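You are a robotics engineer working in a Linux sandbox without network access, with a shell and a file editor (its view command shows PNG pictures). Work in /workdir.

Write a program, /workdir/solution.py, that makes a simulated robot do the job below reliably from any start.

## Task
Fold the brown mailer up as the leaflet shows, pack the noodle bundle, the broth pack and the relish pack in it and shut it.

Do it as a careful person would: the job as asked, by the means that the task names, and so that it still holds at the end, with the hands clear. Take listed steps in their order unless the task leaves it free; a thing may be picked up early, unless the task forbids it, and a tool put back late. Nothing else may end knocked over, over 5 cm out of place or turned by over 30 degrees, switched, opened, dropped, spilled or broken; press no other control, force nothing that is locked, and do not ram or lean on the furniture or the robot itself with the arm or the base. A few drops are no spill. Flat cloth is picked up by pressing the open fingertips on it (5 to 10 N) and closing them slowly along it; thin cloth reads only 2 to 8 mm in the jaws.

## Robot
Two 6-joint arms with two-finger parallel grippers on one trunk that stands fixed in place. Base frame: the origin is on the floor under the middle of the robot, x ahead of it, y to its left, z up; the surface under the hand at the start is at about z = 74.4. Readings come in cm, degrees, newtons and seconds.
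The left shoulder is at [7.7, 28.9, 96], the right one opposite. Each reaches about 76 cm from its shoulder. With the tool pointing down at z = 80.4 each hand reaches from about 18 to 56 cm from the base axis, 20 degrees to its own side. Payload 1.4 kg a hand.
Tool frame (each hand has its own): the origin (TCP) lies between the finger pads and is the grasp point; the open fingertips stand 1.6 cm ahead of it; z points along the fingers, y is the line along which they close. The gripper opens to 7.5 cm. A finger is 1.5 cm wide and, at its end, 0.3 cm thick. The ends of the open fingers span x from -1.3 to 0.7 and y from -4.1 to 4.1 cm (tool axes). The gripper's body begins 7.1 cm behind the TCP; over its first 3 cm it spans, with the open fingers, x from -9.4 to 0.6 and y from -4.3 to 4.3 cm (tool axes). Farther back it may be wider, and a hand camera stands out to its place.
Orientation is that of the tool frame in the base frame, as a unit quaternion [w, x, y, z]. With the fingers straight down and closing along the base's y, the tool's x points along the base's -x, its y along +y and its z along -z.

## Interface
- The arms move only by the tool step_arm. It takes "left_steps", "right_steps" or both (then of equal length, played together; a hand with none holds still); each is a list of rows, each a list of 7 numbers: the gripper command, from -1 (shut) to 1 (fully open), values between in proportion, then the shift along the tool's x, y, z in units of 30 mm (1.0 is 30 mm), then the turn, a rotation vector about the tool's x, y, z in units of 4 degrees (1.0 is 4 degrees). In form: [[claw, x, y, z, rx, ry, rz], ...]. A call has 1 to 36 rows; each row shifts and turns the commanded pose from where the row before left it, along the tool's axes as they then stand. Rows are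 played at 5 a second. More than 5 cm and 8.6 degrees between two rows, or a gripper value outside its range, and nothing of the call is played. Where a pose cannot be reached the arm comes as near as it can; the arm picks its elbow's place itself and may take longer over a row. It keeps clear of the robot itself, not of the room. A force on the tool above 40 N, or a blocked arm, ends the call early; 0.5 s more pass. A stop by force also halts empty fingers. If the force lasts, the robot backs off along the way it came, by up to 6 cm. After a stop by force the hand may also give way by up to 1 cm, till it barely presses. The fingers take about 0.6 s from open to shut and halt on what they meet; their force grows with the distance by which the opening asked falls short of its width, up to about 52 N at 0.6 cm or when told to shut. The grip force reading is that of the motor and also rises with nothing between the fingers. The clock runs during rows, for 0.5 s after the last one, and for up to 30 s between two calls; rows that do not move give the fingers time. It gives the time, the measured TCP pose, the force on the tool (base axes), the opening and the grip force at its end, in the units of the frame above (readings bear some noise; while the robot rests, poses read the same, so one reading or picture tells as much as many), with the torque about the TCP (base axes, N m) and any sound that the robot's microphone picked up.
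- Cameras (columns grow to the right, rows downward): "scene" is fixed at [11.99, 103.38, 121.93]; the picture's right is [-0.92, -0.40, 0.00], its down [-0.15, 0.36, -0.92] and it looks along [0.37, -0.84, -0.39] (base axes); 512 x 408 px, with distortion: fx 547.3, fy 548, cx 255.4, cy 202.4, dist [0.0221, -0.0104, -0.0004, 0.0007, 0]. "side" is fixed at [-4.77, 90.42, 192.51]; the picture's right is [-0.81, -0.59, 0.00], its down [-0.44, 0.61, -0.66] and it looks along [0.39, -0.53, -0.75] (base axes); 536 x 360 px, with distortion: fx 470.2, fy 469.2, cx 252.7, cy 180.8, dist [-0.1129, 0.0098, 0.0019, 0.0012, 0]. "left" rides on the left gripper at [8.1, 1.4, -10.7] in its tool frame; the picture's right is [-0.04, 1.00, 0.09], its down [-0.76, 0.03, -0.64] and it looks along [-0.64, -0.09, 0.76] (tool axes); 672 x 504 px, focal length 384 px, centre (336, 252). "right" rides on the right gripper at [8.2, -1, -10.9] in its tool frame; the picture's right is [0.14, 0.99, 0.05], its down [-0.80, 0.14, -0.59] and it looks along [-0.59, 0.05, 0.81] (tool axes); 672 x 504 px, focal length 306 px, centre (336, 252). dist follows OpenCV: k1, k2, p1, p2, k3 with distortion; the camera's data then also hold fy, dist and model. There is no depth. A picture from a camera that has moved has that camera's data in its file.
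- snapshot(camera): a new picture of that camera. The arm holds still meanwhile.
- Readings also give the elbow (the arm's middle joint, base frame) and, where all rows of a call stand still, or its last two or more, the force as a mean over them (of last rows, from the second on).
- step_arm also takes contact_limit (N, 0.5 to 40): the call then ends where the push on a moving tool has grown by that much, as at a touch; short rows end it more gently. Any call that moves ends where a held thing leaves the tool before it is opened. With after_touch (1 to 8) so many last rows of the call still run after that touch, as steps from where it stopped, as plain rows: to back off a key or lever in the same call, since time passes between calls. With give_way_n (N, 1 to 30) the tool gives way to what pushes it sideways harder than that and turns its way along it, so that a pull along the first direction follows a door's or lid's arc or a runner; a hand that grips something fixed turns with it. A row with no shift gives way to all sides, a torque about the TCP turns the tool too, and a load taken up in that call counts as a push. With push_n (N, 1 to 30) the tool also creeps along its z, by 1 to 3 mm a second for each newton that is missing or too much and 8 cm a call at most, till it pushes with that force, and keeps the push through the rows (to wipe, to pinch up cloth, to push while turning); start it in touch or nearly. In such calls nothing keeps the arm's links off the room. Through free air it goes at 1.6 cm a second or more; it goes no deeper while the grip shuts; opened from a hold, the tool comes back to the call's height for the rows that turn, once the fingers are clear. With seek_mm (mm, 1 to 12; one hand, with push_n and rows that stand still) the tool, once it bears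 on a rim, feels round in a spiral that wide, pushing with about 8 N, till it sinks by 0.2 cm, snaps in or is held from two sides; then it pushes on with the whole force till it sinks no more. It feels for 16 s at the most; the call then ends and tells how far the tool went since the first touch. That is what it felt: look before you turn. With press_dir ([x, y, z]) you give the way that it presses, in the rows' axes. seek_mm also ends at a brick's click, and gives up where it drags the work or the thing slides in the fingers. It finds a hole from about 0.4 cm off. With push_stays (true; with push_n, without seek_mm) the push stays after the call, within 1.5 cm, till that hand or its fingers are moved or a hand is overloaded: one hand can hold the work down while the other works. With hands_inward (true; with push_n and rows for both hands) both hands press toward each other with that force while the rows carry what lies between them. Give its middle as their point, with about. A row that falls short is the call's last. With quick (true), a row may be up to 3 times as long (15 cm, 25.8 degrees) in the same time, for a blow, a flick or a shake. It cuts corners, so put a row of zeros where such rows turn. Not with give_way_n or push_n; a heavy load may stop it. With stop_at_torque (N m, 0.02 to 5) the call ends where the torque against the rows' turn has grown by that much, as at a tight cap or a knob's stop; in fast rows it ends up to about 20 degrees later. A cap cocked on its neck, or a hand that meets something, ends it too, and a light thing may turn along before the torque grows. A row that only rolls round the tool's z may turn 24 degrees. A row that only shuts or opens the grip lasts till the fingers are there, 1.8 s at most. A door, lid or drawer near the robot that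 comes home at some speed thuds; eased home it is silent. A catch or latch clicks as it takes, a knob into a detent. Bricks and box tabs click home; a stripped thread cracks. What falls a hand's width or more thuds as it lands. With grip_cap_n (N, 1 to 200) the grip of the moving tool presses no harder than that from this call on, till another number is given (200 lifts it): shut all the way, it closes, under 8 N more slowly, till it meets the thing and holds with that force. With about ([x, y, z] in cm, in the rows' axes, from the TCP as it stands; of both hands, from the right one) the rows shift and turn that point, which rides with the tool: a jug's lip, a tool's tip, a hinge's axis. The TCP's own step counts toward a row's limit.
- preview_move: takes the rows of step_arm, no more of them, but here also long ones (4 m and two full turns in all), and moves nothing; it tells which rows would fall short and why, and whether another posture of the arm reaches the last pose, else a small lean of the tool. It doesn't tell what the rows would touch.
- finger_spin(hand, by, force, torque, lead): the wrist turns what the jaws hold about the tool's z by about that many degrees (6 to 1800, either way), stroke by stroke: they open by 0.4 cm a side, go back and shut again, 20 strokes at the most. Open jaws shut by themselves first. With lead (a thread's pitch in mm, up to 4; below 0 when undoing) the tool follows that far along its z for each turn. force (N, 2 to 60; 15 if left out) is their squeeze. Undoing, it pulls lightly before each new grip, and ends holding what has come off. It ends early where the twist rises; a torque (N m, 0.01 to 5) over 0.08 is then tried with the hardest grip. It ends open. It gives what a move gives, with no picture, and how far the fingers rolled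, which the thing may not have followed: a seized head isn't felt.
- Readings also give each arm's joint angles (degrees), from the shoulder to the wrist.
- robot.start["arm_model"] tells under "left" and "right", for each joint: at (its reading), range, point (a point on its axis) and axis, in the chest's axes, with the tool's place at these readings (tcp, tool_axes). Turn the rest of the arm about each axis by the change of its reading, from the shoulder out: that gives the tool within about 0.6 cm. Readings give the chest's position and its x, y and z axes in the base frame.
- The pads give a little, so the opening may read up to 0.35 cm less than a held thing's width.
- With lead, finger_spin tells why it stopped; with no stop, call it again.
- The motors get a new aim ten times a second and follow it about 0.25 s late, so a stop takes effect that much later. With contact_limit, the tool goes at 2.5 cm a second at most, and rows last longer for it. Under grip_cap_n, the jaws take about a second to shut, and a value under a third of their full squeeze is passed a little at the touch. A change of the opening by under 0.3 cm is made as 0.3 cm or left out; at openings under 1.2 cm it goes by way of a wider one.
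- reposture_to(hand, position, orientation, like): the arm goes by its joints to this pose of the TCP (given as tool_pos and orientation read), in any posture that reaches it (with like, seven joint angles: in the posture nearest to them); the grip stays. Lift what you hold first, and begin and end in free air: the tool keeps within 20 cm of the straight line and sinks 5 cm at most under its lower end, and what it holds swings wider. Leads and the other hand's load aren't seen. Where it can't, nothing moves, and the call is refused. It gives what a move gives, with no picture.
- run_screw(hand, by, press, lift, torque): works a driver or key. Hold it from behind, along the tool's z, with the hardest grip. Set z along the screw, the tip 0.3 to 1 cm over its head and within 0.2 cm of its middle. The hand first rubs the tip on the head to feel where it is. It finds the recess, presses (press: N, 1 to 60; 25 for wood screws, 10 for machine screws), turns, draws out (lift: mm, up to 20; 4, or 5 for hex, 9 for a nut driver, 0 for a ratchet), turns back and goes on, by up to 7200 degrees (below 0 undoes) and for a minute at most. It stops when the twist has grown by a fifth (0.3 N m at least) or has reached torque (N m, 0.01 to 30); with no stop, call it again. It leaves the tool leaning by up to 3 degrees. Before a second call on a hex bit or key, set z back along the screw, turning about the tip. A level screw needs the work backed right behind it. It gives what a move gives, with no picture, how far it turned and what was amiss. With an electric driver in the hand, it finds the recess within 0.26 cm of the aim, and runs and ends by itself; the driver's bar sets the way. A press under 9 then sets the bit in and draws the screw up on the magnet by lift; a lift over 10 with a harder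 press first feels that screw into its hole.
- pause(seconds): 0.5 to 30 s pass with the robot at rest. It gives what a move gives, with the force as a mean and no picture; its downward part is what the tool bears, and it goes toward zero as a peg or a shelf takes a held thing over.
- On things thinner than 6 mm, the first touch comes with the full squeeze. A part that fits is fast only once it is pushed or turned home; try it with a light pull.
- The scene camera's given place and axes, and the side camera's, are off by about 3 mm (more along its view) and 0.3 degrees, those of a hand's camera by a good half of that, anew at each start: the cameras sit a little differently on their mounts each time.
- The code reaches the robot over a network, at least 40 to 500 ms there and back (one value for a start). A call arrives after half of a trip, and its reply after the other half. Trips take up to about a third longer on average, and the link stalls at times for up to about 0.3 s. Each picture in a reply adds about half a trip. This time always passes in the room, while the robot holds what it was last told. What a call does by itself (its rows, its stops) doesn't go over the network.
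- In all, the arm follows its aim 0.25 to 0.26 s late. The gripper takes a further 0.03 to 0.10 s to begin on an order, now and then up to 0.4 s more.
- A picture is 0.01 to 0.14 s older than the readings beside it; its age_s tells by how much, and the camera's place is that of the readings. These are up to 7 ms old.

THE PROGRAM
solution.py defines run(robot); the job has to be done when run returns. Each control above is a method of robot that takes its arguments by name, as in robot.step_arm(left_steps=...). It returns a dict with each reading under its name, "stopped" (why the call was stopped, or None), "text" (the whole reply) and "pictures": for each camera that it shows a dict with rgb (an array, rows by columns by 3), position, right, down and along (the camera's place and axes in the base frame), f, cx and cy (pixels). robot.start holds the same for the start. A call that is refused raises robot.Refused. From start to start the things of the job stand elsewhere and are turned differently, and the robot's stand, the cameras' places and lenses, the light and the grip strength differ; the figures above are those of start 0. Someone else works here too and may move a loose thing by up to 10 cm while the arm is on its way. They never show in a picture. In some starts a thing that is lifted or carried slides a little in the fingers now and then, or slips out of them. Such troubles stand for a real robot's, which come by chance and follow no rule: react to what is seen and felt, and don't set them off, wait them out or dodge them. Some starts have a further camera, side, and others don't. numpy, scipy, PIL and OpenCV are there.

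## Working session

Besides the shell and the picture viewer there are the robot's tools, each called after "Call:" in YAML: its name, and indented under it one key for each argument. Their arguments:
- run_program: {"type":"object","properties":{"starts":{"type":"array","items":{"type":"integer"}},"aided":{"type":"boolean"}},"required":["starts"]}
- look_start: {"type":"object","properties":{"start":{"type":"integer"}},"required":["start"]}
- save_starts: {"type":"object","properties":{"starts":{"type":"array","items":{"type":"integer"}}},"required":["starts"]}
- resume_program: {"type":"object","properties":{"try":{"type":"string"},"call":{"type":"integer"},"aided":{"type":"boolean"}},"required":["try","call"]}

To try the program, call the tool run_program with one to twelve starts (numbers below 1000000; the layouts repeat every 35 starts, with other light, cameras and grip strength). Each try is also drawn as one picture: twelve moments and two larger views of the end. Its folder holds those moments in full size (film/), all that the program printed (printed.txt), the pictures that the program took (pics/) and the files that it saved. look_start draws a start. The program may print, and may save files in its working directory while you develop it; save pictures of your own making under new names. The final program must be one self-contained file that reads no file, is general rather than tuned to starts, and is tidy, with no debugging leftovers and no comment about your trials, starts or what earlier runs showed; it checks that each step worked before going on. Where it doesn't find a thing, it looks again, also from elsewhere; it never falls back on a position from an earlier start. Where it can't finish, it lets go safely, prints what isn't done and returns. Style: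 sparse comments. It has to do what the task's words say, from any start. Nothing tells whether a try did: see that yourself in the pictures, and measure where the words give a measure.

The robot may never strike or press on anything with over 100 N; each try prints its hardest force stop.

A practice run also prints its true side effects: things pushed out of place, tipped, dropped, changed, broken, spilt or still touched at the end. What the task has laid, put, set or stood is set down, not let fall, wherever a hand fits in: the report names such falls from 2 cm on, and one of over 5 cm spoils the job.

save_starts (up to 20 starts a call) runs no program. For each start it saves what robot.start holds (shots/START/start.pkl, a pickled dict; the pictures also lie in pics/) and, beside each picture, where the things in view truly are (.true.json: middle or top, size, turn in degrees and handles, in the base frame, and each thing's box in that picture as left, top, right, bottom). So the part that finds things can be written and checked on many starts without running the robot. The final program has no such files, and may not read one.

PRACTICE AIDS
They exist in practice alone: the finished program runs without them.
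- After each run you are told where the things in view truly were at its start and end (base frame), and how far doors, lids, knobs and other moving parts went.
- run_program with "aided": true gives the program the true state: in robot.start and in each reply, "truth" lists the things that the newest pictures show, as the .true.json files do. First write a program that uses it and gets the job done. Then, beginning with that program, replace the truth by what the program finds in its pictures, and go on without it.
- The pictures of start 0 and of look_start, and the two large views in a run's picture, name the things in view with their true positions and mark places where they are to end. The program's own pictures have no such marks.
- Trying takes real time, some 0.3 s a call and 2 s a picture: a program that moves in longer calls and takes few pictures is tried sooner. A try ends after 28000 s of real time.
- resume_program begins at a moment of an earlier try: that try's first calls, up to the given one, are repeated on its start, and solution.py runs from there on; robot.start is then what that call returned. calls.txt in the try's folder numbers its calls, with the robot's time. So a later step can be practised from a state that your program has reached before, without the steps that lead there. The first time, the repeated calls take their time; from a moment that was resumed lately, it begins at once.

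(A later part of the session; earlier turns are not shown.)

```bash
cd /workdir/dev && cat boxm.py fold.py
```

```text
# ---------------------------------------------------------------- the mailer
# Its frame lies on the counter under the middle of the base: x to the right, y towards the lid.

CARD = 0.3
HALF_X, HALF_Y, HEIGHT = 10.33, 5.9, 6.3
EAR_X, WING_X, LID_Y, TUCK_Y = 10.0, 9.22, 12.23, 23.75
TOP_X, INNER_X, EDGE_X = 16.63, 17.31, 23.45


def mirrored(half):
    return half + [(-x, y) for x, y in half[::-1]]


def cut_panels():
    """name: (parent, point on the crease, axis of the crease, outline on the flat blank)"""
    panels = {
        "base": (None, None, None, mirrored([(HALF_X, -HALF_Y), (HALF_X, HALF_Y)])),
        "front": ("base", (0, -HALF_Y), (-1, 0), mirrored([(EAR_X, -12.2), (EAR_X, -HALF_Y)])),
        "back": ("base", (0, HALF_Y), (1, 0), mirrored([(EAR_X, HALF_Y), (EAR_X, LID_Y)])),
        "lid": ("back", (0, LID_Y), (1, 0), mirrored([(WING_X, LID_Y), (WING_X, TUCK_Y)])),
        "tuck": ("lid", (0, TUCK_Y), (1, 0), mirrored([(8.77, TUCK_Y), (8.75, 27.6), (8.1, 28.8), (6.95, 29.4)])),
    }
    ear = [(EAR_X, 6.2), (15.2, 6.2), (15.5, 6.5), (15.5, 10.42), (13.0, 11.83), (EAR_X, 12.02)]
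    wing = [(WING_X, 12.6), (10.13, 12.67), (11.44, 13.3), (12.98, 14.8), (14.6, 17.28), (14.6, 21.15), (WING_X, 23.08)]
    sides = {
        "front ear": ("front", EAR_X, [(x, -y) for x, y in ear[::-1]]),
        "back ear": ("back", EAR_X, ear),
        "wing": ("lid", WING_X, wing),
        "outer": ("base", HALF_X, [(HALF_X, -6.06), (TOP_X, -6.06), (TOP_X, 6.06), (HALF_X, 6.06)]),
        "top": ("outer", TOP_X, [(TOP_X, -5.67), (INNER_X, -5.64), (INNER_X, 5.64), (TOP_X, 5.67)]),
        "inner": ("top", INNER_X, [(INNER_X, -5.64), (EDGE_X, -5.35), (EDGE_X, 5.35), (INNER_X, 5.64)]),
    }
    for side, s in (("left ", -1), ("right ", 1)):
        for name, (parent, x, outline) in sides.items():
            parent = side + parent if parent in sides else parent
            panels[side + name] = (parent, (s * x, 0), (0, -s), [(s * u, v) for u, v in outline[::s]])
    return panels


PANELS = cut_panels()


def panel_frames(B, folds):
    frames = {"base": B}
    for name, (parent, point, axis, _) in PANELS.items():
        if parent:
            frames[name] = frames[parent] @ turn(folds.get(name, 0) * np.r_[axis, 0], np.r_[point, CARD / 2])
    return frames


# ---------------------------------------------------------------- folding
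# Poses are written for the left hand in the mailer's frame; the right hand takes their mirror images.

FLEX = 45.0  # N per cm by which the links bend, unseen by the motors
GRIP_X, GRIP_PITCH = -6.3, -22
SIDE_Y, SIDE_PITCH = -1.8, -27


def overfold(rest):
    """How far a crease has to be bent to spring back to this angle."""
    return 11 + rest / 0.63


def moment(length, angle):
    """What it takes, in N cm, to bend a crease of this length on to this angle."""
    return 1.35 * length * np.radians(min(angle, 7 + 0.38 * angle))


def around(hinge, angle, r, off):
    """(outward, up) of a point r along a panel folded by angle, and off its outer face."""
    return hinge + r * cos(angle) + off * sin(angle), CARD / 2 + r * sin(angle) - off * cos(angle)


def side_folds(arm, *angles):
    return {f"{arm.name} {name}": angle for name, angle in zip(("outer", "top", "inner"), angles)}


class Folder(Arranger):
    def spot(self, arm, p, facing, pitch=0, roll=0, finger=0, force=None, frame=np.eye(4)):
        """The pose that puts the tip (or the finger that far from it) at p, pushing with force."""
        T = frame @ hand(p, facing, pitch, roll) @ pose([0, -finger, 0])
        T = self.B @ np.diag([arm.side, 1, 1, 1]) @ T @ np.diag([1, arm.side, 1, 1])
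        if force is None:
            return T
        force = self.B[:3, :3] @ np.multiply(force, [arm.side, 1, 1])
        return arm.loaded(pose(force / FLEX) @ T, force, (0, finger * arm.side, 0))

    def where(self, arm, finger=0):
        return apply(inv(self.B) @ arm.now, (0, finger * arm.side, 0)) * [arm.side, 1, 1]

    def hold(self, arm, x, y, *stance, force=20):
        self.swing(arm, self.spot(arm, [x, y, 9], *stance[:2]), 0)
        self.move(arm, self.spot(arm, [x, y, 3], *stance[:2]), self.spot(arm, [x, y, 0.8], *stance))
        self.move(arm, self.spot(arm, [x, y, 0.5], *stance, force=-force * UP), speed=1)

    def pinch_up(self, arm, edge, facing, pitch, inner, lift, squeeze=10):
        """Catches a flat flap's edge with one finger while the other bears down behind its crease, and rocks it up."""
        inward = inner * np.array([sin(facing), -cos(facing), 0])
        level, tilt = 0.5 * abs(sin(pitch)), 2.3
        for attempt in range(5):
            p = np.r_[edge, level] - 0.25 * inward

            def above(z):
                return self.spot(arm, p + z * UP, facing, pitch, inner * -tilt, -3.75 * inner)

            self.swing(arm, above(3.5), 7.5)
            self.move(arm, above(0.6))
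            self.settle(arm, above(0.6), 0.08, 4)
            self.move(arm, above(-0.2))
            self.move(arm, self.spot(arm, p + 6.15 * (inward + sin(tilt) * UP), facing, pitch, inner * -tilt, 2.4 * inner,
                                     3 * inward - 28 * UP), speed=0.8)
            self.grip(arm, 0, squeeze)
            note(self, 'squeeze', arm)
            if arm.width > 5.3:
                break
            tilt += 1
            self.rise(arm, 2)
            self.grip(arm, 7.5)
            self.look()
        else:
            raise Failed("no flap's edge could be caught")
        width = arm.width
        pivot = p + 7.35 * inward + CARD * UP

        def rocked(angle, opening, force):
            T = self.spot(arm, pivot, facing, pitch, inner * angle, inner * opening / 2, force * (0.1 * inward - UP))
            return arm.joints_for(T)

        self.play({arm: [(rocked(angle, width, np.interp(angle, [28, 45], [26, 19])), 0) for angle in np.linspace(-1, lift, 14)]})
        self.wait(1)
        note(self, 'rocked', arm)
        self.play({arm: [(q, 0) for q in np.linspace(arm.q_aim, rocked(lift, 7.4, 0), 3)] + [(rocked(lift, 7.4, 0), 7.4)] * 2})
        self.move(arm, pose(0.7 * UP) @ arm.now, above(5))
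        self.look({"front": 0.6 * lift})

    def on_front(self, arm, wall=90, base=0, force=None):
        """The hand on the front wall, when that and the base stand at these angles to the counter."""
        y, z = around(-HALF_Y, base, 2 * HALF_Y, 0)
        return self.spot(arm, [GRIP_X, 0, 0.6], 180, GRIP_PITCH, force=force, frame=pose([0, -y, z]) @ turn([90 - wall, 0, 0]))

    def grab_front(self, arm):
        def closing(opening, z=0.0, force=None):
            p = np.array([GRIP_X, -5.5, 0.5 + z]) + (1 - opening / 7.5) * np.array([0, -0.25, 0.8])
            return self.spot(arm, p, 180, GRIP_PITCH, 0, opening / 2, force)

        self.swing(arm, closing(7.5, 5), 7.5)
        self.move(arm, closing(7.5, 0.3))
        self.play({arm: [(arm.joints_for(closing(w, 0, -min(10, 2.5 * w) * UP)), w) for w in np.linspace(7.5, 0, 16)]}, grip_cap_n=200)
        self.move(arm, arm.now)
        self.look({"front": 86})
        self.grip(arm, 1.8)
        self.move(arm, self.on_front(arm, force=-5 * UP))
        self.grip(arm, 0)
        self.look({"front": 89})
        note(self, 'closed', arm)

    def tow(self, arm, goal):
        """Draws the mailer, held by its front wall, over the counter."""
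        self.move(arm, self.on_front(arm))
        self.B = goal
        self.move(arm, self.on_front(arm), speed=1)
        self.settle(arm, self.on_front(arm), 0.3, 2)
        self.look()

    def front_wall(self, arm):
        self.pinch_up(arm, (-4, -12.2), 180, -10, 1, 28)
        for _ in range(4):
            self.pinch_up(arm, (-4, -12.3), 180, -10, 1, 48, 7)
            if self.folds["front"] > 23:
                return self.grab_front(arm)
        raise Failed("the front wall does not come up")

    def back_wall(self, arm, over=143):
        """Turns the base up and over the back wall, which stays on the counter."""
        holder = self.other(arm)

        def arc(a, ahead=0.0, down=0.0):
            return self.on_front(arm, max(a - 10, 90 - a / 4), a, np.array([0, ahead, -down]))

        def lifting(a):
            force = (moment(20, a) + 18) / (2 * HALF_Y)
            return arc(a, force * sin(a), np.interp(a, [80, 108], [0, 6]) - force * cos(a))

        self.tow(arm, self.place(*RAISING))
        self.hold(holder, -7, 11.2, 180, -24, 17, force=22)
        self.move(arm, *map(lifting, np.linspace(5, 80, 15)))
        note(self, 'up', arm, holder)
        self.move(arm, *map(lifting, np.linspace(84, 108, 8)))
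        note(self, 'up', arm, holder)
        self.move(holder, holder.now, self.spot(holder, [-11, 14.5, 2], 188, -15), self.spot(holder, [-20, 14, 6], 215, -15),
                  self.spot(holder, [-24, 10, 14], 230, -25))
        note(self, 'left', arm)
        self.play({holder: self.sweep(holder, hand([32, 30 * holder.side, 90], 180)),
                   arm: self.line(arm, [arc(a, np.interp(a, [108, 125], [3, 0]), 8) for a in np.linspace(108, 120, 10)])})
        note(self, 'beyond', arm)
        self.B = self.place(*TURNING)
        self.move(arm, arc(125, 0, 7), speed=1)
        note(self, 'turned', arm)
        for a in np.linspace(125, over, 4)[1:]:
            self.move(arm, arc(a, 0, 6), speed=0.5)
            note(self, 'to %.0f' % a, arm)
        self.wait(8)
        note(self, 'over', arm)
        self.move(arm, *map(arc, np.linspace(over, 85, 12)))
        note(self, 'back', arm)
        self.B = self.place(*LOWERING)
        self.move(arm, *map(arc, np.linspace(60, 5, 12)), arc(0, 0, 5), speed=1.2)
        self.look({"back": 67})

    def crease_front(self, arm, over=160):
        """Bends the front wall so far in that it springs back to upright."""
        holder = self.other(arm)

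        def arc(a, up=0):
            y, z = around(HALF_Y, a, 5.2, 0.5)
            return self.spot(arm, [-5.5, -y, z + up], 180, GRIP_PITCH, np.interp(a, [50, 110], [-18, 0]))

        self.hold(holder, -4.5, 2.5, 180, -40, 0)
        self.release(arm, 3)
        self.move(arm, self.on_front(arm, 75), self.spot(arm, [GRIP_X, -9, 7.5], 180, GRIP_PITCH, -20))
        self.move(arm, self.spot(arm, [-5.5, -12.5, 6], 180, GRIP_PITCH, -18), arc(40), opening=0)
        note(self, 'behind', arm)
        self.follow(arm, arc, 40, over, most=12, stride=2.5, force=1)
        self.wait(6)
        note(self, 'over', arm, holder)
        self.move(arm, *map(arc, np.linspace(over, 70, 10)), arc(70, 4), speed=1)
        self.rise(holder, 8)
        self.look({"front": 88, "left front ear": -14, "right front ear": -14})

    def ear(self, arm, end, over=155):
        """end is -1 for the front ear, 1 for the back one."""
        name = "back" if end > 0 else "front"
        wall = panel_frames(np.eye(4), self.folds)[name]

        def arc(a, out=0, up=0):
            x, z = around(EAR_X, a, np.interp(a, [0, 60], [4.7, 4.2]), 0.55)
            height = np.interp(a, [10, 70], [3.3, 1.3]) if end > 0 else 2
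            pitch = np.interp(a, [30, 90], [-54, -40]) if end > 0 else -40
            roll = np.interp(a, [0, 45], [min(0, 63 - self.folds["back"]), -24]) if end > 0 else np.interp(a, [30, 140], [-10, 20])
            return self.spot(arm, apply(wall, [-x - out, end * (HALF_Y + height), z]) + up * UP, 180, pitch, roll)

        self.hop(arm, arc(-14, 4), 0)
        self.move(arm, arc(-14))
        note(self, 'behind', arm)
        self.follow(arm, arc, -14, 80, most=5)
        note(self, 'half', arm)
        self.follow(arm, arc, 80, over, most=6, force=1.5)
        self.wait(2)
        note(self, 'over', arm)
        self.move(arm, *map(arc, np.linspace(over, 60, 6)), arc(60, 5, 2))
        self.look({f"{arm.name} {name} ear": 88})

    def take_front(self, arm):
        self.hop(arm, self.on_front(arm), 3)
        self.grip(arm, 0)
        self.look()

    def leave_front(self, arm):
        self.release(arm, 2.5)
        self.move(arm, pose(7.5 * UP) @ self.on_front(arm))

    def aside(self, arm):
        self.swing(arm, self.spot(arm, [-19, -3, 10], 180, -30))

    def ears(self, arm):
        self.take_front(self.other(arm))
        self.ear(arm, -1)
        self.ear(arm, 1)

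    def all_ears(self, arm):
        self.aside(arm)
        self.ears(arm)
        self.leave_front(self.other(arm))
        self.aside(self.other(arm))
        self.ears(self.other(arm))

    def prop_back(self, arm):
        """Holds the back wall upright by its ear."""
        def on_ear(angle, up=0.0, force=None):
            wall = pose([0, HALF_Y, CARD / 2]) @ turn([angle - 90, 0, 0])
            return self.spot(arm, [-EAR_X, -3.7 - up / 2, 3.3 + up], 270, -47, force=force, frame=wall)

        self.leave_front(arm)
        self.look({"back": self.folds["back"]})
        angle = self.folds["back"]
        self.swing(arm, self.spot(arm, [-12, -4, 9], 270, -30), 5)
        self.move(arm, on_ear(angle, 4), on_ear(angle))
        self.grip(arm, 0)
        note(self, 'ear held', arm)
        self.move(arm, *[on_ear(a, force=-4 * UP) for a in np.linspace(angle, 89, 6)], speed=1)
        self.look({"back": 90})

    def straddle(self, arm, outer, roll):
        """One finger outside the side wall, the other on its inner half, which is rolled over this far."""
        def heading_(a):
            return np.array([-cos(a), 0, sin(a)])

        top = np.array([-HALF_X, SIDE_Y, CARD / 2]) + HEIGHT * heading_(outer)
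        low = top - 3.3 * heading_(outer) + CARD / 2 * heading_(outer - 90)
        high = top + 0.68 * heading_(outer + roll / 2) + 3.3 * heading_(outer + roll) + CARD / 2 * heading_(outer + roll - 90)
        span = high - low
        opening = min(7.5, np.linalg.norm(span) * np.interp(outer, [20, 55], [0, 1]))
        lean = min(np.interp(outer, [45, 80], [58, 68]), np.degrees(np.arctan2(span[2], span[0])))
        force = np.interp(roll, [60, 120], [2, 0]) * heading_(outer + roll + 90) - np.interp(roll, [60, 120], [0, 2]) * UP
        high[2] = max(high[2], 1.2)
        return arm.joints_for(self.spot(arm, high, 270, SIDE_PITCH, lean, -opening / 2, force)), opening

    def roll(self, arm, *stages):
        for part in zip(stages, stages[1:]):
            self.play({arm: [self.straddle(arm, *p) for p in np.linspace(*part, 9)[1:]]}, grip_cap_n=20)
            note(self, 'roll', arm)

    def raise_side(self, arm, on_box):
        holder = self.other(arm)

        def rod(x, z):
            return self.spot(arm, [x, SIDE_Y, z], 270, SIDE_PITCH, 58)

        self.hop(arm, rod(-26, 4), 0)
        self.move(holder, self.B @ turn([-15, 0, 0], [0, HALF_Y, 0]) @ inv(self.B) @ on_box(holder))
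        self.move(arm, rod(-25.3, 0.6))
        self.settle(arm, rod(-25.3, 0.6), 0.2)
        self.move(arm, rod(-22, 0.6), speed=1)
        note(self, 'under', arm)
        self.move(holder, on_box(holder, force=-6 * UP))
        self.move(arm, arm.true_pose(self.straddle(arm, 5, 40)[0]), speed=1)
        self.roll(arm, (5, 40), (45, 35), (90, 55), (20, 20))
        self.look(side_folds(arm, 50, 13, 3))

    def lock_side(self, arm):
        """Closes the double wall low down, then draws its tabs down into their slots."""
        def closing(x, z, lean, down):
            opening = x / cos(lean)
            T = self.spot(arm, [x - HALF_X - CARD / 2, SIDE_Y, z], 270, SIDE_PITCH, lean, -opening / 2, -down * UP)
            return arm.joints_for(T), opening

        def at(x, z, lean, down=0):
            return self.spot(arm, [x, SIDE_Y, z], 270, SIDE_PITCH, lean, force=-down * UP)

        self.roll(arm, (20, 20), (50, 35), (90, 55), (90, 115))
        stages = (3.7, 5.6, 32, 2), (3.7, 3.4, 12, 3), (2.9, 1.9, 3, 2)
        self.play({arm: [closing(*p) for part in zip(stages, stages[1:]) for p in np.linspace(*part, 9)[1:]]}, grip_cap_n=25)
        note(self, 'closing', arm)
        self.heard = ""
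        for _ in range(3):
            self.release(arm, 3.2)
            self.move(arm, at(-9.2, 1.5, 6))
            self.grip(arm, 0)
            note(self, 'shut', arm)
            for lean in (14, -8, 10, -14, 6):
                if arm.width > 1.2:
                    self.move(arm, at(-9.8, 1.5, lean), speed=0.6)
                    note(self, 'rocked', arm)
            self.grip(arm, 0, 6)
            self.move(arm, at(-9.8, 1, 0, 10))
            note(self, 'down', arm)
            if "click" in self.heard:
                break
        else:
            raise Failed("a side wall's tabs did not click home")
        self.release(arm, 3)
        self.move(arm, self.on_side(arm), pose(6 * UP) @ self.on_side(arm))
        self.look({"back": 89, **side_folds(arm, 90, 81, 98)})

    def on_side(self, arm, force=None):
        return self.spot(arm, [-EAR_X, SIDE_Y, 2.5], 270, SIDE_PITCH, force=force)

    def side_walls(self, arm):
        holder = self.other(arm)
        self.raise_side(arm, self.on_front)
        self.prop_back(holder)
        self.lock_side(arm)
        self.second_side(holder)

    def second_side(self, arm):
        holder = self.other(arm)
        self.release(arm, 3)
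        self.move(arm, self.spot(arm, [-10.5, -2, 8.5], 270, -35))
        self.aside(arm)
        self.look()
        self.take_front(holder)
        self.raise_side(arm, self.on_front)
        self.lock_side(arm)

    def fold(self):
        self.front_wall(self.right)
        self.back_wall(self.right)
        self.tow(self.right, self.place(*BENCH))
        self.crease_front(self.right)
        self.all_ears(self.right)
        self.side_walls(self.left)
        self.leave_front(self.left)
        self.park(*self.arms)
```

```bash
cd /workdir/dev && cat eye.py room.py
```

```text
# ---------------------------------------------------------------- seeing

CUBE = np.array(list(product((-1, 1), repeat=3)))
TRUNK = np.array(list(product((-8, 14), np.linspace(-45, 45, 10), (84.3, 89.3))))
ARM_SPREAD = [0.7, 0.7, 0.7, 3, 2, 3, 1.2, 0.5, 0.4, 0, 0, 0, 0.6, 0.6]
OPEN_TIPS = np.array([(0.41, -3.96, 0), (0.41, 3.96, 0)])
CAMERA_SPREAD = [0.3, 0.3, 0.8, 0.3, 0.3, 0.3]


def edge_samples():
    samples = []
    for index, (_, _, _, outline) in enumerate(PANELS.values()):
        for a, b in zip(np.array(outline, float), np.roll(outline, -1, axis=0)):
            n, (tx, ty) = int(np.linalg.norm(b - a) / 0.7), unit(b - a)
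            samples += [(index, *(a + t * (b - a)), CARD / 2, 1, tx, ty, 0, t > 0) for t in [0, *(np.arange(n) + 0.5) / max(n, 1)]]
    samples = np.array(samples)
    return samples[:, 0].astype(int), samples[:, 1:5], samples[:, 5:8], samples[:, 8] > 0


EDGE_PANEL, EDGE_POINT, EDGE_TANGENT, EDGE_PLAIN = edge_samples()
PANEL_STARTS = np.flatnonzero(np.diff(EDGE_PANEL)) + 1


def sample(image, pixels):
    pixels = np.asarray(pixels, np.float32).clip(-9, 9999)
    return cv2.remap(image, pixels[..., 0], pixels[..., 1], cv2.INTER_LINEAR)


def grown(mask, radius):
    return cv2.distanceTransform((mask == 0).astype(np.uint8), cv2.DIST_L2, 5) <= radius


class Camera:
    def __init__(self, name, arm):
        self.name, self.arm = name, arm
        self.errors, self.spread = (arm.errors, ARM_SPREAD) if arm else (np.zeros(6), CAMERA_SPREAD)
        self.counter, self.card = np.array([0.11, 0.08]), np.array([0.27, 0.46])  # log R/G, log G/B


class View:
    def __init__(self, camera, picture, arms):
        self.camera, self.f = camera, picture["f"]
        self.centre = np.array([picture["cx"], picture["cy"]]) - 0.5
        self.given = pose(picture["position"], np.c_[picture["right"], picture["down"], picture["along"]])
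        if camera.arm:
            self.q, self.given = camera.arm.q, inv(camera.arm.reading) @ self.given
        K = [np.c_[np.diag([self.f, fy, 0])[:, :2], [*self.centre, 1]] for fy in (picture.get("fy", self.f), self.f)]
        rgb = cv2.undistort(np.ascontiguousarray(picture["rgb"]), K[0], np.array(picture.get("dist", np.zeros(5))), None, K[1])
        self.rgb = cv2.GaussianBlur(rgb.astype(np.float32), (0, 0), 0.8) + 3
        robot = np.zeros(rgb.shape[:2], np.uint8)
        for corners, thickness in [(TRUNK, 0.5)] + [part for arm in arms for part in arm.parts()[:-1 if arm is camera.arm else None]]:
            points = apply(inv(self.place()), (corners[:, None] + thickness * CUBE).reshape(-1, 3))
            if (points[:, 2] > 2).any():
                cv2.fillConvexPoly(robot, cv2.convexHull(self.pixels(points[points[:, 2] > 2]).astype(np.int32)), 1)
        self.clear = ((robot == 0) & ~grown(rgb.max(2) == 0, 1)).astype(np.float32)
        self.classify()

    def place(self):
        arm, errors = self.camera.arm, self.camera.errors
        if arm:
            return arm.true_pose(self.q) @ pose(errors[9:12]) @ self.given
        return self.given @ pose(errors[:3]) @ turn(errors[3:])

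    def pixels(self, points):
        return points[..., :2] / np.maximum(points[..., 2:], 0.5) * self.f + self.centre

    def tint(self):
        return -np.diff(np.log(self.rgb), axis=2)

    def classify(self):
        tint, card = self.tint() - self.camera.counter, self.camera.card - self.camera.counter
        self.brown = ((tint @ card > 0.55 * card @ card) & (tint[..., 0] < 1.3 * tint[..., 1]) & (self.rgb[..., 0] > 35)).astype(np.float32)
        votes = self.clear * (2 * self.brown - 1) * (self.rgb[..., 0] > 35)
        self.votes = cv2.resize(votes, None, fx=0.25, fy=0.25, interpolation=cv2.INTER_AREA)

    def outline(self, frames):
        """The model's edge points in the camera's frame, and the frames of their panels."""
        frames = (inv(self.place()) @ frames)[EDGE_PANEL, :3]
        return np.einsum("nij,nj->ni", frames, EDGE_POINT), frames[..., :3]

    def cover(self, points, shape):
        mask = np.zeros(shape, np.uint8)
        pixels = (self.pixels(points) + 0.5) * shape[0] / self.rgb.shape[0] - 0.5
        for polygon in np.split(np.round(8 * pixels).astype(np.int32), PANEL_STARTS):
            cv2.fillPoly(mask, [polygon], 1, shift=3)
        return mask

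    def agreement(self, frames):
        """The areas of the model's silhouette that are brown in the picture, and that are not."""
        points, _ = self.outline(frames)
        votes = self.votes[self.cover(points, self.votes.shape) > 0]
        return np.array([votes[votes > 0].sum(), -votes[votes < 0].sum()]) * (0.1 if self.camera.arm else 0.7)

    def edges(self, frames, reach):
        """Seeks the card's edge up to `reach` cm from the silhouette. Gives a function for the distances from there."""
        points, axes = self.outline(frames)
        tangents = np.einsum("nij,nj->ni", axes, EDGE_TANGENT)
        normals = np.cross(points, tangents)
        normals *= np.sign((normals * np.cross(tangents, axes[..., 2])).sum(1, keepdims=True)) / np.hypot(*normals.T[:2])[:, None]
        rims = RIM * np.sign((normals * axes[..., 2]).sum(1, keepdims=True)) * axes[..., 2]
        pixels, scales = self.pixels(points + rims), self.f / np.maximum(points[:, 2], 1)
        bare = (1 - self.cover(points, self.clear.shape)) * self.clear
        outside = sample(bare, pixels[:, None] + np.array([[2], [4], [7]]) * normals[:, None, :2]).min(1) > 0.8
        use = np.flatnonzero(outside & EDGE_PLAIN & (points[:, 2] > 4))
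        if not len(use):
            return lambda frames: []
        steps = np.arange(-1, 1.001, 0.01) * (reach * scales[use, None] + 7)
        rays = pixels[use, None] + steps[..., None] * normals[use, None, :2]

        def along(image, by):
            return sample(image, rays + by * normals[use, None, :2])

        warmth = self.rgb[..., 0] - np.exp(self.camera.counter.sum()) * self.rgb[..., 2]
        drop = (along(warmth, -0.7) - along(warmth, 0.7)) * (1 - 0.4 * np.linspace(-1, 1, 201) ** 2)
        drop *= (along(self.brown * self.clear, -3) > 0.5) & (along((1 - self.brown) * self.clear, 3.5) > 0.5)
        best = np.arange(len(use)), drop.argmax(1)
        good = drop[best] > 3
        use, found = use[good], rays[best][good]

        def misses(frames):
            return ((self.pixels(self.outline(frames)[0][use] + rims[use]) - found) * normals[use, :2]).sum(1) / scales[use]

        misses.found = found
        return misses


RIM = 0.1


class Eyes(Motion):
    def __init__(self, robot):
        super().__init__(robot)
        self.cameras = {name: Camera(name, getattr(self, name, None)) for name in ("scene", "left", "right")}
        self.B, self.shift, self.folds = flat_pose(40, 0, 74.3, 0), np.zeros(4), dict.fromkeys(PANELS, 0.0)

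    def view(self, name):
        return View(self.cameras[name], self.robot.snapshot(camera=name)["pictures"][name], self.arms)

    def frames(self):
        return np.array(list(panel_frames(self.B @ flat_pose(*self.shift), self.folds).values()))

    def agreement(self, views):
        frames = self.frames()
        return sum(view.agreement(frames) for view in views)

    def unknowns(self, spreads, folds=(), cameras=()):
        """(where it is kept, its key, its expected value, its spread) of each quantity to be found."""
        return ([(self.shift, i, 0, spread) for i, spread in enumerate(spreads) if spread]
                + [(self.folds, name, self.folds[name], spread) for name, spread in dict(folds).items()]
                + [(camera.errors, i, 0, spread) for camera in cameras for i, spread in enumerate(camera.spread) if spread])

    def adopt(self):
        self.B = self.B @ flat_pose(*self.shift)
        self.shift[:] = 0

    def climb(self, views, unknowns):
        """Fits the model roughly, by the area that it covers."""
        def score():
            return self.agreement(views) @ (1, -1) - 3 * sum(((home[key] - mean) / spread) ** 2 for home, key, mean, spread in unknowns)

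        best = score()
        for step in (1, 0.5, 0.5, 0.25, 0.25, 0.12):
            for (home, key, _, spread), way in product(unknowns, (step, -step)):
                while True:
                    home[key] += way * spread
                    if (new := score()) <= best:
                        break
                    best = new
                home[key] -= way * spread
        self.adopt()
        return best, self.B

    def search(self, views, places):
        def score(B):
            self.B = B
            return self.agreement(views) @ (1, -1)

        tries = []
        for self.B in sorted(places, key=score)[-6:]:
            tries.append(self.climb(views, self.unknowns((3, 3, 0, 10))))
        self.B = max(tries, key=lambda found: found[0])[1]

    def fit(self, views, unknowns, reaches):
        """Fits the model finely, by its silhouette. Tells how far each unknown is left in doubt."""
        spreads = np.array([unknown[3] for unknown in unknowns])
        for reach in reaches:
            edges = [view.edges(self.frames(), reach) for view in views]

            def misses():
                frames = self.frames()
                return np.concatenate([edge(frames) for edge in edges])

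            r, J = misses(), []
            for home, key, _, spread in unknowns:
                home[key] += spread / 100
                J.append((misses() - r) * 100)
                home[key] -= spread / 100
            J, step = np.array(J), np.zeros(len(unknowns))
            away = np.array([home[key] - mean for home, key, mean, _ in unknowns]) / spreads
            for _ in range(4):
                weights = 6 / (1 + ((r + step @ J) / (0.4 * reach)) ** 2)
                doubt = np.linalg.inv(J * weights @ J.T + np.eye(len(J)))
                step = -doubt @ (J * weights @ r + away)
            for (home, key, _, spread), by in zip(unknowns, step):
                home[key] += by * spread
        self.adopt()
        self.last = r, edges
        return np.sqrt(np.diag(doubt)) * spreads

    def learn_colours(self, views):
        for camera in {view.camera for view in views}:
            card, counter = [], []
            for view in (view for view in views if view.camera is camera):
                cover = view.cover(view.outline(self.frames())[0], view.clear.shape) > 0
                lit = (view.clear > 0) & (view.rgb[..., 0] > 45)
                card.append(view.tint()[cover & lit])
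                counter.append(view.tint()[grown(cover, 70 if camera.arm else 20) & ~cover & lit])
            if min(sum(map(len, card)), sum(map(len, counter))) > 1500:
                camera.card, camera.counter = (np.median(np.vstack(tints), axis=0) for tints in (card, counter))
        for view in views:
            view.classify()

    def find_blank(self, views):
        z = self.B[2, 3]
        self.search(views, [flat_pose(x, y, z, yaw) for x, y, yaw in product(range(24, 62, 6), range(-36, 40, 6), range(0, 360, 20))])
        self.learn_colours(views)
        self.climb(views, self.unknowns((3, 3, 0, 10)))

    def seat_camera(self, views):
        """Finds a camera's place on its hand from where the open fingertips show."""
        view, grey, found = views[0], np.median([view.rgb.mean(2) for view in views], axis=0), []

        def tips(shift):
            return view.pixels(apply(inv(view.given), OPEN_TIPS - shift))

        for centre in tips(0):
            grid = centre + np.dstack(np.meshgrid(*[np.arange(-25, 25, 0.25)] * 2))
            patch = sample(grey, grid)
            dark = grid[patch <= (np.median(patch[:60]) + np.percentile(patch, 8)) / 2]
            found.append(dark[dark[:, 1] < dark[:, 1].min() + 3].mean(0))
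        view.camera.errors[9:12] = least_squares(lambda shift: np.r_[(tips(shift) - found).ravel(), 2 * shift], np.zeros(3)).x

    def calibrate(self, views):
        self.fit(views, self.unknowns((3, 3, 1, 6), cameras=self.cameras.values()), (3, 3, 2, 2, 1.2, 0.8, 0.5, 0.3, 0.3))

    def look(self, worked=()):
        """Finds the mailer anew, with the creases that were just worked to about these angles."""
        self.folds.update(worked)
        self.track([self.view(name) for name in self.cameras], dict.fromkeys(worked, 15))

    def track(self, views, loose):
        self.climb(views, self.unknowns((2, 2, 0, 6), loose))
        right, wrong = self.agreement(views)
        if wrong > 0.15 * right:
            self.search(views, [self.B @ flat_pose(x, y, 0, yaw) for x, y, yaw in product(range(-12, 13, 4), range(-12, 13, 4), range(-60, 61, 15))])
        self.fit(views, self.unknowns((1, 1, 0, 3), loose), (1.2, 0.8, 0.5, 0.3))


# ---------------------------------------------------------------- the counter

MIDDLE = pose((0, 5, 0))
# The point looked at (turn towards the other arm, radius), the camera's distance from it, and the hand's facing, pitch and roll
CLOSE_VIEWS = [(0, 38, 30, 180, 4, 0), (0, 46, 28, 125, -12, 0), (12, 44, 42, 140, -42, 0), (5, 44, 38, 125, -20, -42),
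               (0, 56, 38, 180, -33, 0), (6, 38, 36, 215, -10, 42), (-8, 48, 38, 225, -32, 0), (0, 38, 29, 255, -5, 0)]
OVERVIEWS = [(35, 32, 40, 180, -9, 0), (25, 54, 52, 180, -21, 0), (-12, 50, 52, 180, -20, 0), (-20, 32, 39, 180, -7, 0)]

CELL = 0.4
GRID = np.dstack(np.meshgrid(np.arange(6, 90, CELL), np.arange(-80, 80, CELL), 0, indexing="ij"))
PACKS = {"noodle": (13, 4.3), "broth": (11, 4.8), "relish": (7, 4.2)}
PACK_HEIGHT = 1.6


def rectangle(length, width):
    return np.array([(-1, -1, 0), (1, -1, 0), (1, 1, 0), (-1, 1, 0)]) * (length / 2, width / 2, 0)


def cells(points):
    """(column, row) on the map."""
    return ((points - GRID[0, 0]) / CELL)[..., 1::-1]


def area(*polygons):
    mask = np.zeros(GRID.shape[:2], np.uint8)
    for polygon in polygons:
        cv2.fillPoly(mask, [np.round(cells(polygon)).astype(np.int32)], 1)
    return mask > 0


def distance_to(mask):
    return CELL * cv2.distanceTransform((~mask).astype(np.uint8), cv2.DIST_L2, 5).clip(0, 999)


def lookup(chart, points):
    column, row = np.moveaxis(np.round(cells(points)).astype(int), -1, 0)
    return chart[row.clip(0, chart.shape[0] - 1), column.clip(0, chart.shape[1] - 1)]


def from_above(view, z):
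    """The picture's log colours as they lie on the map at this height; nan where it shows nothing of it."""
    points = apply(inv(view.place()), GRID + z * UP)
    pixels, (red, blue) = view.pixels(points), view.camera.counter
    top = np.log(sample(view.rgb, pixels) + 5) - np.float32([red, 0, -blue])
    top[(sample(view.clear, pixels) < 0.9) | (points[..., 2] < 3)] = np.nan
    return top


def likeness(top, name):
    red, yellow = np.moveaxis(-np.diff(top, axis=2), 2, 0)
    light = np.nan_to_num(top[..., 1])
    glare = light > 5.5
    if name == "broth":
        return (red + yellow < -0.18) & (yellow < -0.05) & ~glare
    if name == "relish":
        return (red > 0.08) & (yellow < 0.7 * red)
    plain = (red < 0.09) & ((yellow > -0.07) | glare)
    total, count = (cv2.blur(image * np.float32(plain), (65, 65)) for image in (light, 1))
    return plain & (light - total / (count + 1e-6) + 2 * yellow.clip(0, 0.1) > 0.3)


def stencil(length, width, yaw):
    u, v = np.moveaxis(np.mgrid[-26:27, -26:27].T.swapaxes(0, 1) * CELL @ turn(yaw * UP)[:2, :2], 2, 0)
    return np.float32(0.5 - np.maximum(abs(u) - length / 2, abs(v) - width / 2) / CELL).clip(0, 1)


def viewing(p, distance, *stance):
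    """The pose in which the hand's camera has p in full view, clear of the fingers."""
    return hand(p, *stance) @ pose([0.37 * distance - 8.2, 0, 12.4 - 0.93 * distance])


class Surveyor(Eyes):
    def park(self, *arms):
        self.play({arm: self.sweep(arm, hand([32, 30 * arm.side, 92], 180 - 35 * arm.side, -5)) for arm in arms})

    def tour(self, arm, bearing, stops):
        for inward, radius, distance, facing, pitch, roll in stops:
            T = flat_pose(*arm.root[:2], self.B[2, 3], bearing - arm.side * inward)
            self.swing(arm, T @ viewing([radius, 0, 0], distance, arm.side * facing, pitch, arm.side * roll), 7.5)
            self.wait(0.5)
            yield self.view(arm.name)

    def survey(self):
        views = [View(camera, self.robot.start["pictures"][name], self.arms) for name, camera in self.cameras.items()]
        self.find_blank(views)
        self.calibrate(views)
        self.park(*self.arms)
        views.append(self.view("scene"))
        for arm in self.arms:
            x, y, _ = (self.B @ MIDDLE)[:3, 3] - arm.root
            views += [*self.tour(arm, np.degrees(np.arctan2(y, x)).clip(-48, 48), CLOSE_VIEWS), *self.tour(arm, 0, OVERVIEWS)]
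            self.park(arm)
            self.seat_camera([view for view in views if view.camera.arm is arm])
        self.calibrate(views)
        self.chart(views)
        return views

    def footprint(self, B):
        return area(*(apply(B, np.c_[panel[3], np.zeros(len(panel[3]))]) for panel in PANELS.values()))

    def to_packs(self, names):
        return distance_to(area(*(apply(self.packs[name], rectangle(*PACKS[name])) for name in names if self.packs[name] is not None)))

    def find_pack(self, views, name, region):
        """The pack's pose if it lies on the counter in this region, else None."""
        z, (length, width), votes, seen = self.B[2, 3], PACKS[name], 0, 1e-6
        for view in views:
            top = from_above(view, z + PACK_HEIGHT / 2)
            like = cv2.morphologyEx(np.float32(likeness(top, name)), cv2.MORPH_CLOSE, np.ones((3, 3)))
            rays = view.place()[:3, 3] - GRID - z * UP
            weight = np.isfinite(top[..., 0]) * (rays[..., 2] / np.linalg.norm(rays, axis=2)) ** 3
            votes, seen = votes + weight * (2 * like - 1), seen + weight
        votes, yaws, scores = np.float32(votes / seen), np.arange(0, 180, 5), []
        for yaw in yaws:
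            inside, ring = stencil(length, width, yaw), stencil(length + 6, width + 6, yaw) - stencil(length + 3, width + 3, yaw)
            scores.append(cv2.filter2D(votes, -1, inside / inside.sum()) - 2 * cv2.filter2D(votes.clip(0), -1, ring / ring.sum()))
        scores = np.array(scores) * region
        _, row, column = np.unravel_index(scores.argmax(), scores.shape)
        self.last = scores.max(), votes
        if scores.max() < 0.15:
            return None
        weights = (scores - scores.max() + 0.08).clip(0) * (np.linalg.norm(GRID - GRID[row, column], axis=2) < 4)
        x, y, _ = np.tensordot(weights.sum(0), GRID, 2) / weights.sum()
        return flat_pose(x, y, z, np.angle(weights.sum((1, 2)) @ np.exp(2j * np.radians(yaws)), deg=True) / 2)

    def chart(self, views):
        """Maps how far each place is from the counter's edges and from what stands on it. Only lines at its height
        coincide in all views."""
        slopes = np.ma.masked_invalid([np.dstack([cv2.Sobel(top, -1, *way, ksize=5) for way in ((0, 1), (1, 0))])
                                       for top in (from_above(view, self.B[2, 3]) for view in views)])
        slopes = np.ma.median(slopes, axis=0).filled(0)
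        contrast = np.linalg.norm(slopes, axis=2)
        things, counter = grown(self.footprint(self.B), 2 / CELL), np.ones(GRID.shape[:2], bool)

        def first_line(x, y, way, length):
            depth, along, _ = np.moveaxis(apply(inv(flat_pose(x, y, 0, way)), GRID), 2, 0)
            use = (abs(along) < length / 2) & (depth > 0) & ~things
            rows, across = (depth[use] / CELL).astype(int), cos(way) * slopes[use, :3] + sin(way) * slopes[use, 3:]
            strength = np.linalg.norm([np.bincount(rows, part.clip(-10, 10)) for part in across.T], axis=0) / (np.bincount(rows) + 5)
            row = np.argmax(np.r_[strength, 99] > 5)
            return np.diff(np.r_[0, 0, 0, strength, 0][row:row + 6]).max(), depth < CELL * row

        for x, y, way, length in (40, 0, 180, 100), (55, 40, 90, 44), (55, -40, 270, 44):
            counter &= max((first_line(x, y, way + slant, length) for slant in range(-15, 16)), key=lambda line: line[0])[1]
        self.to_edge = distance_to(~counter)
        self.packs = {name: self.find_pack(views, name, counter | np.roll(counter, -15, axis=0)) for name in PACKS}
        things |= self.to_packs(PACKS) < 5
        _, labels, sizes, _ = cv2.connectedComponentsWithStats(np.uint8((contrast > 20) & ~things & (self.to_edge > 4)))
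        clutter = (labels > 0) & (sizes[labels, 4] > 8 / CELL ** 2)
        self.to_clutter = distance_to(np.maximum.accumulate(clutter, axis=0))
        self.last = contrast
```

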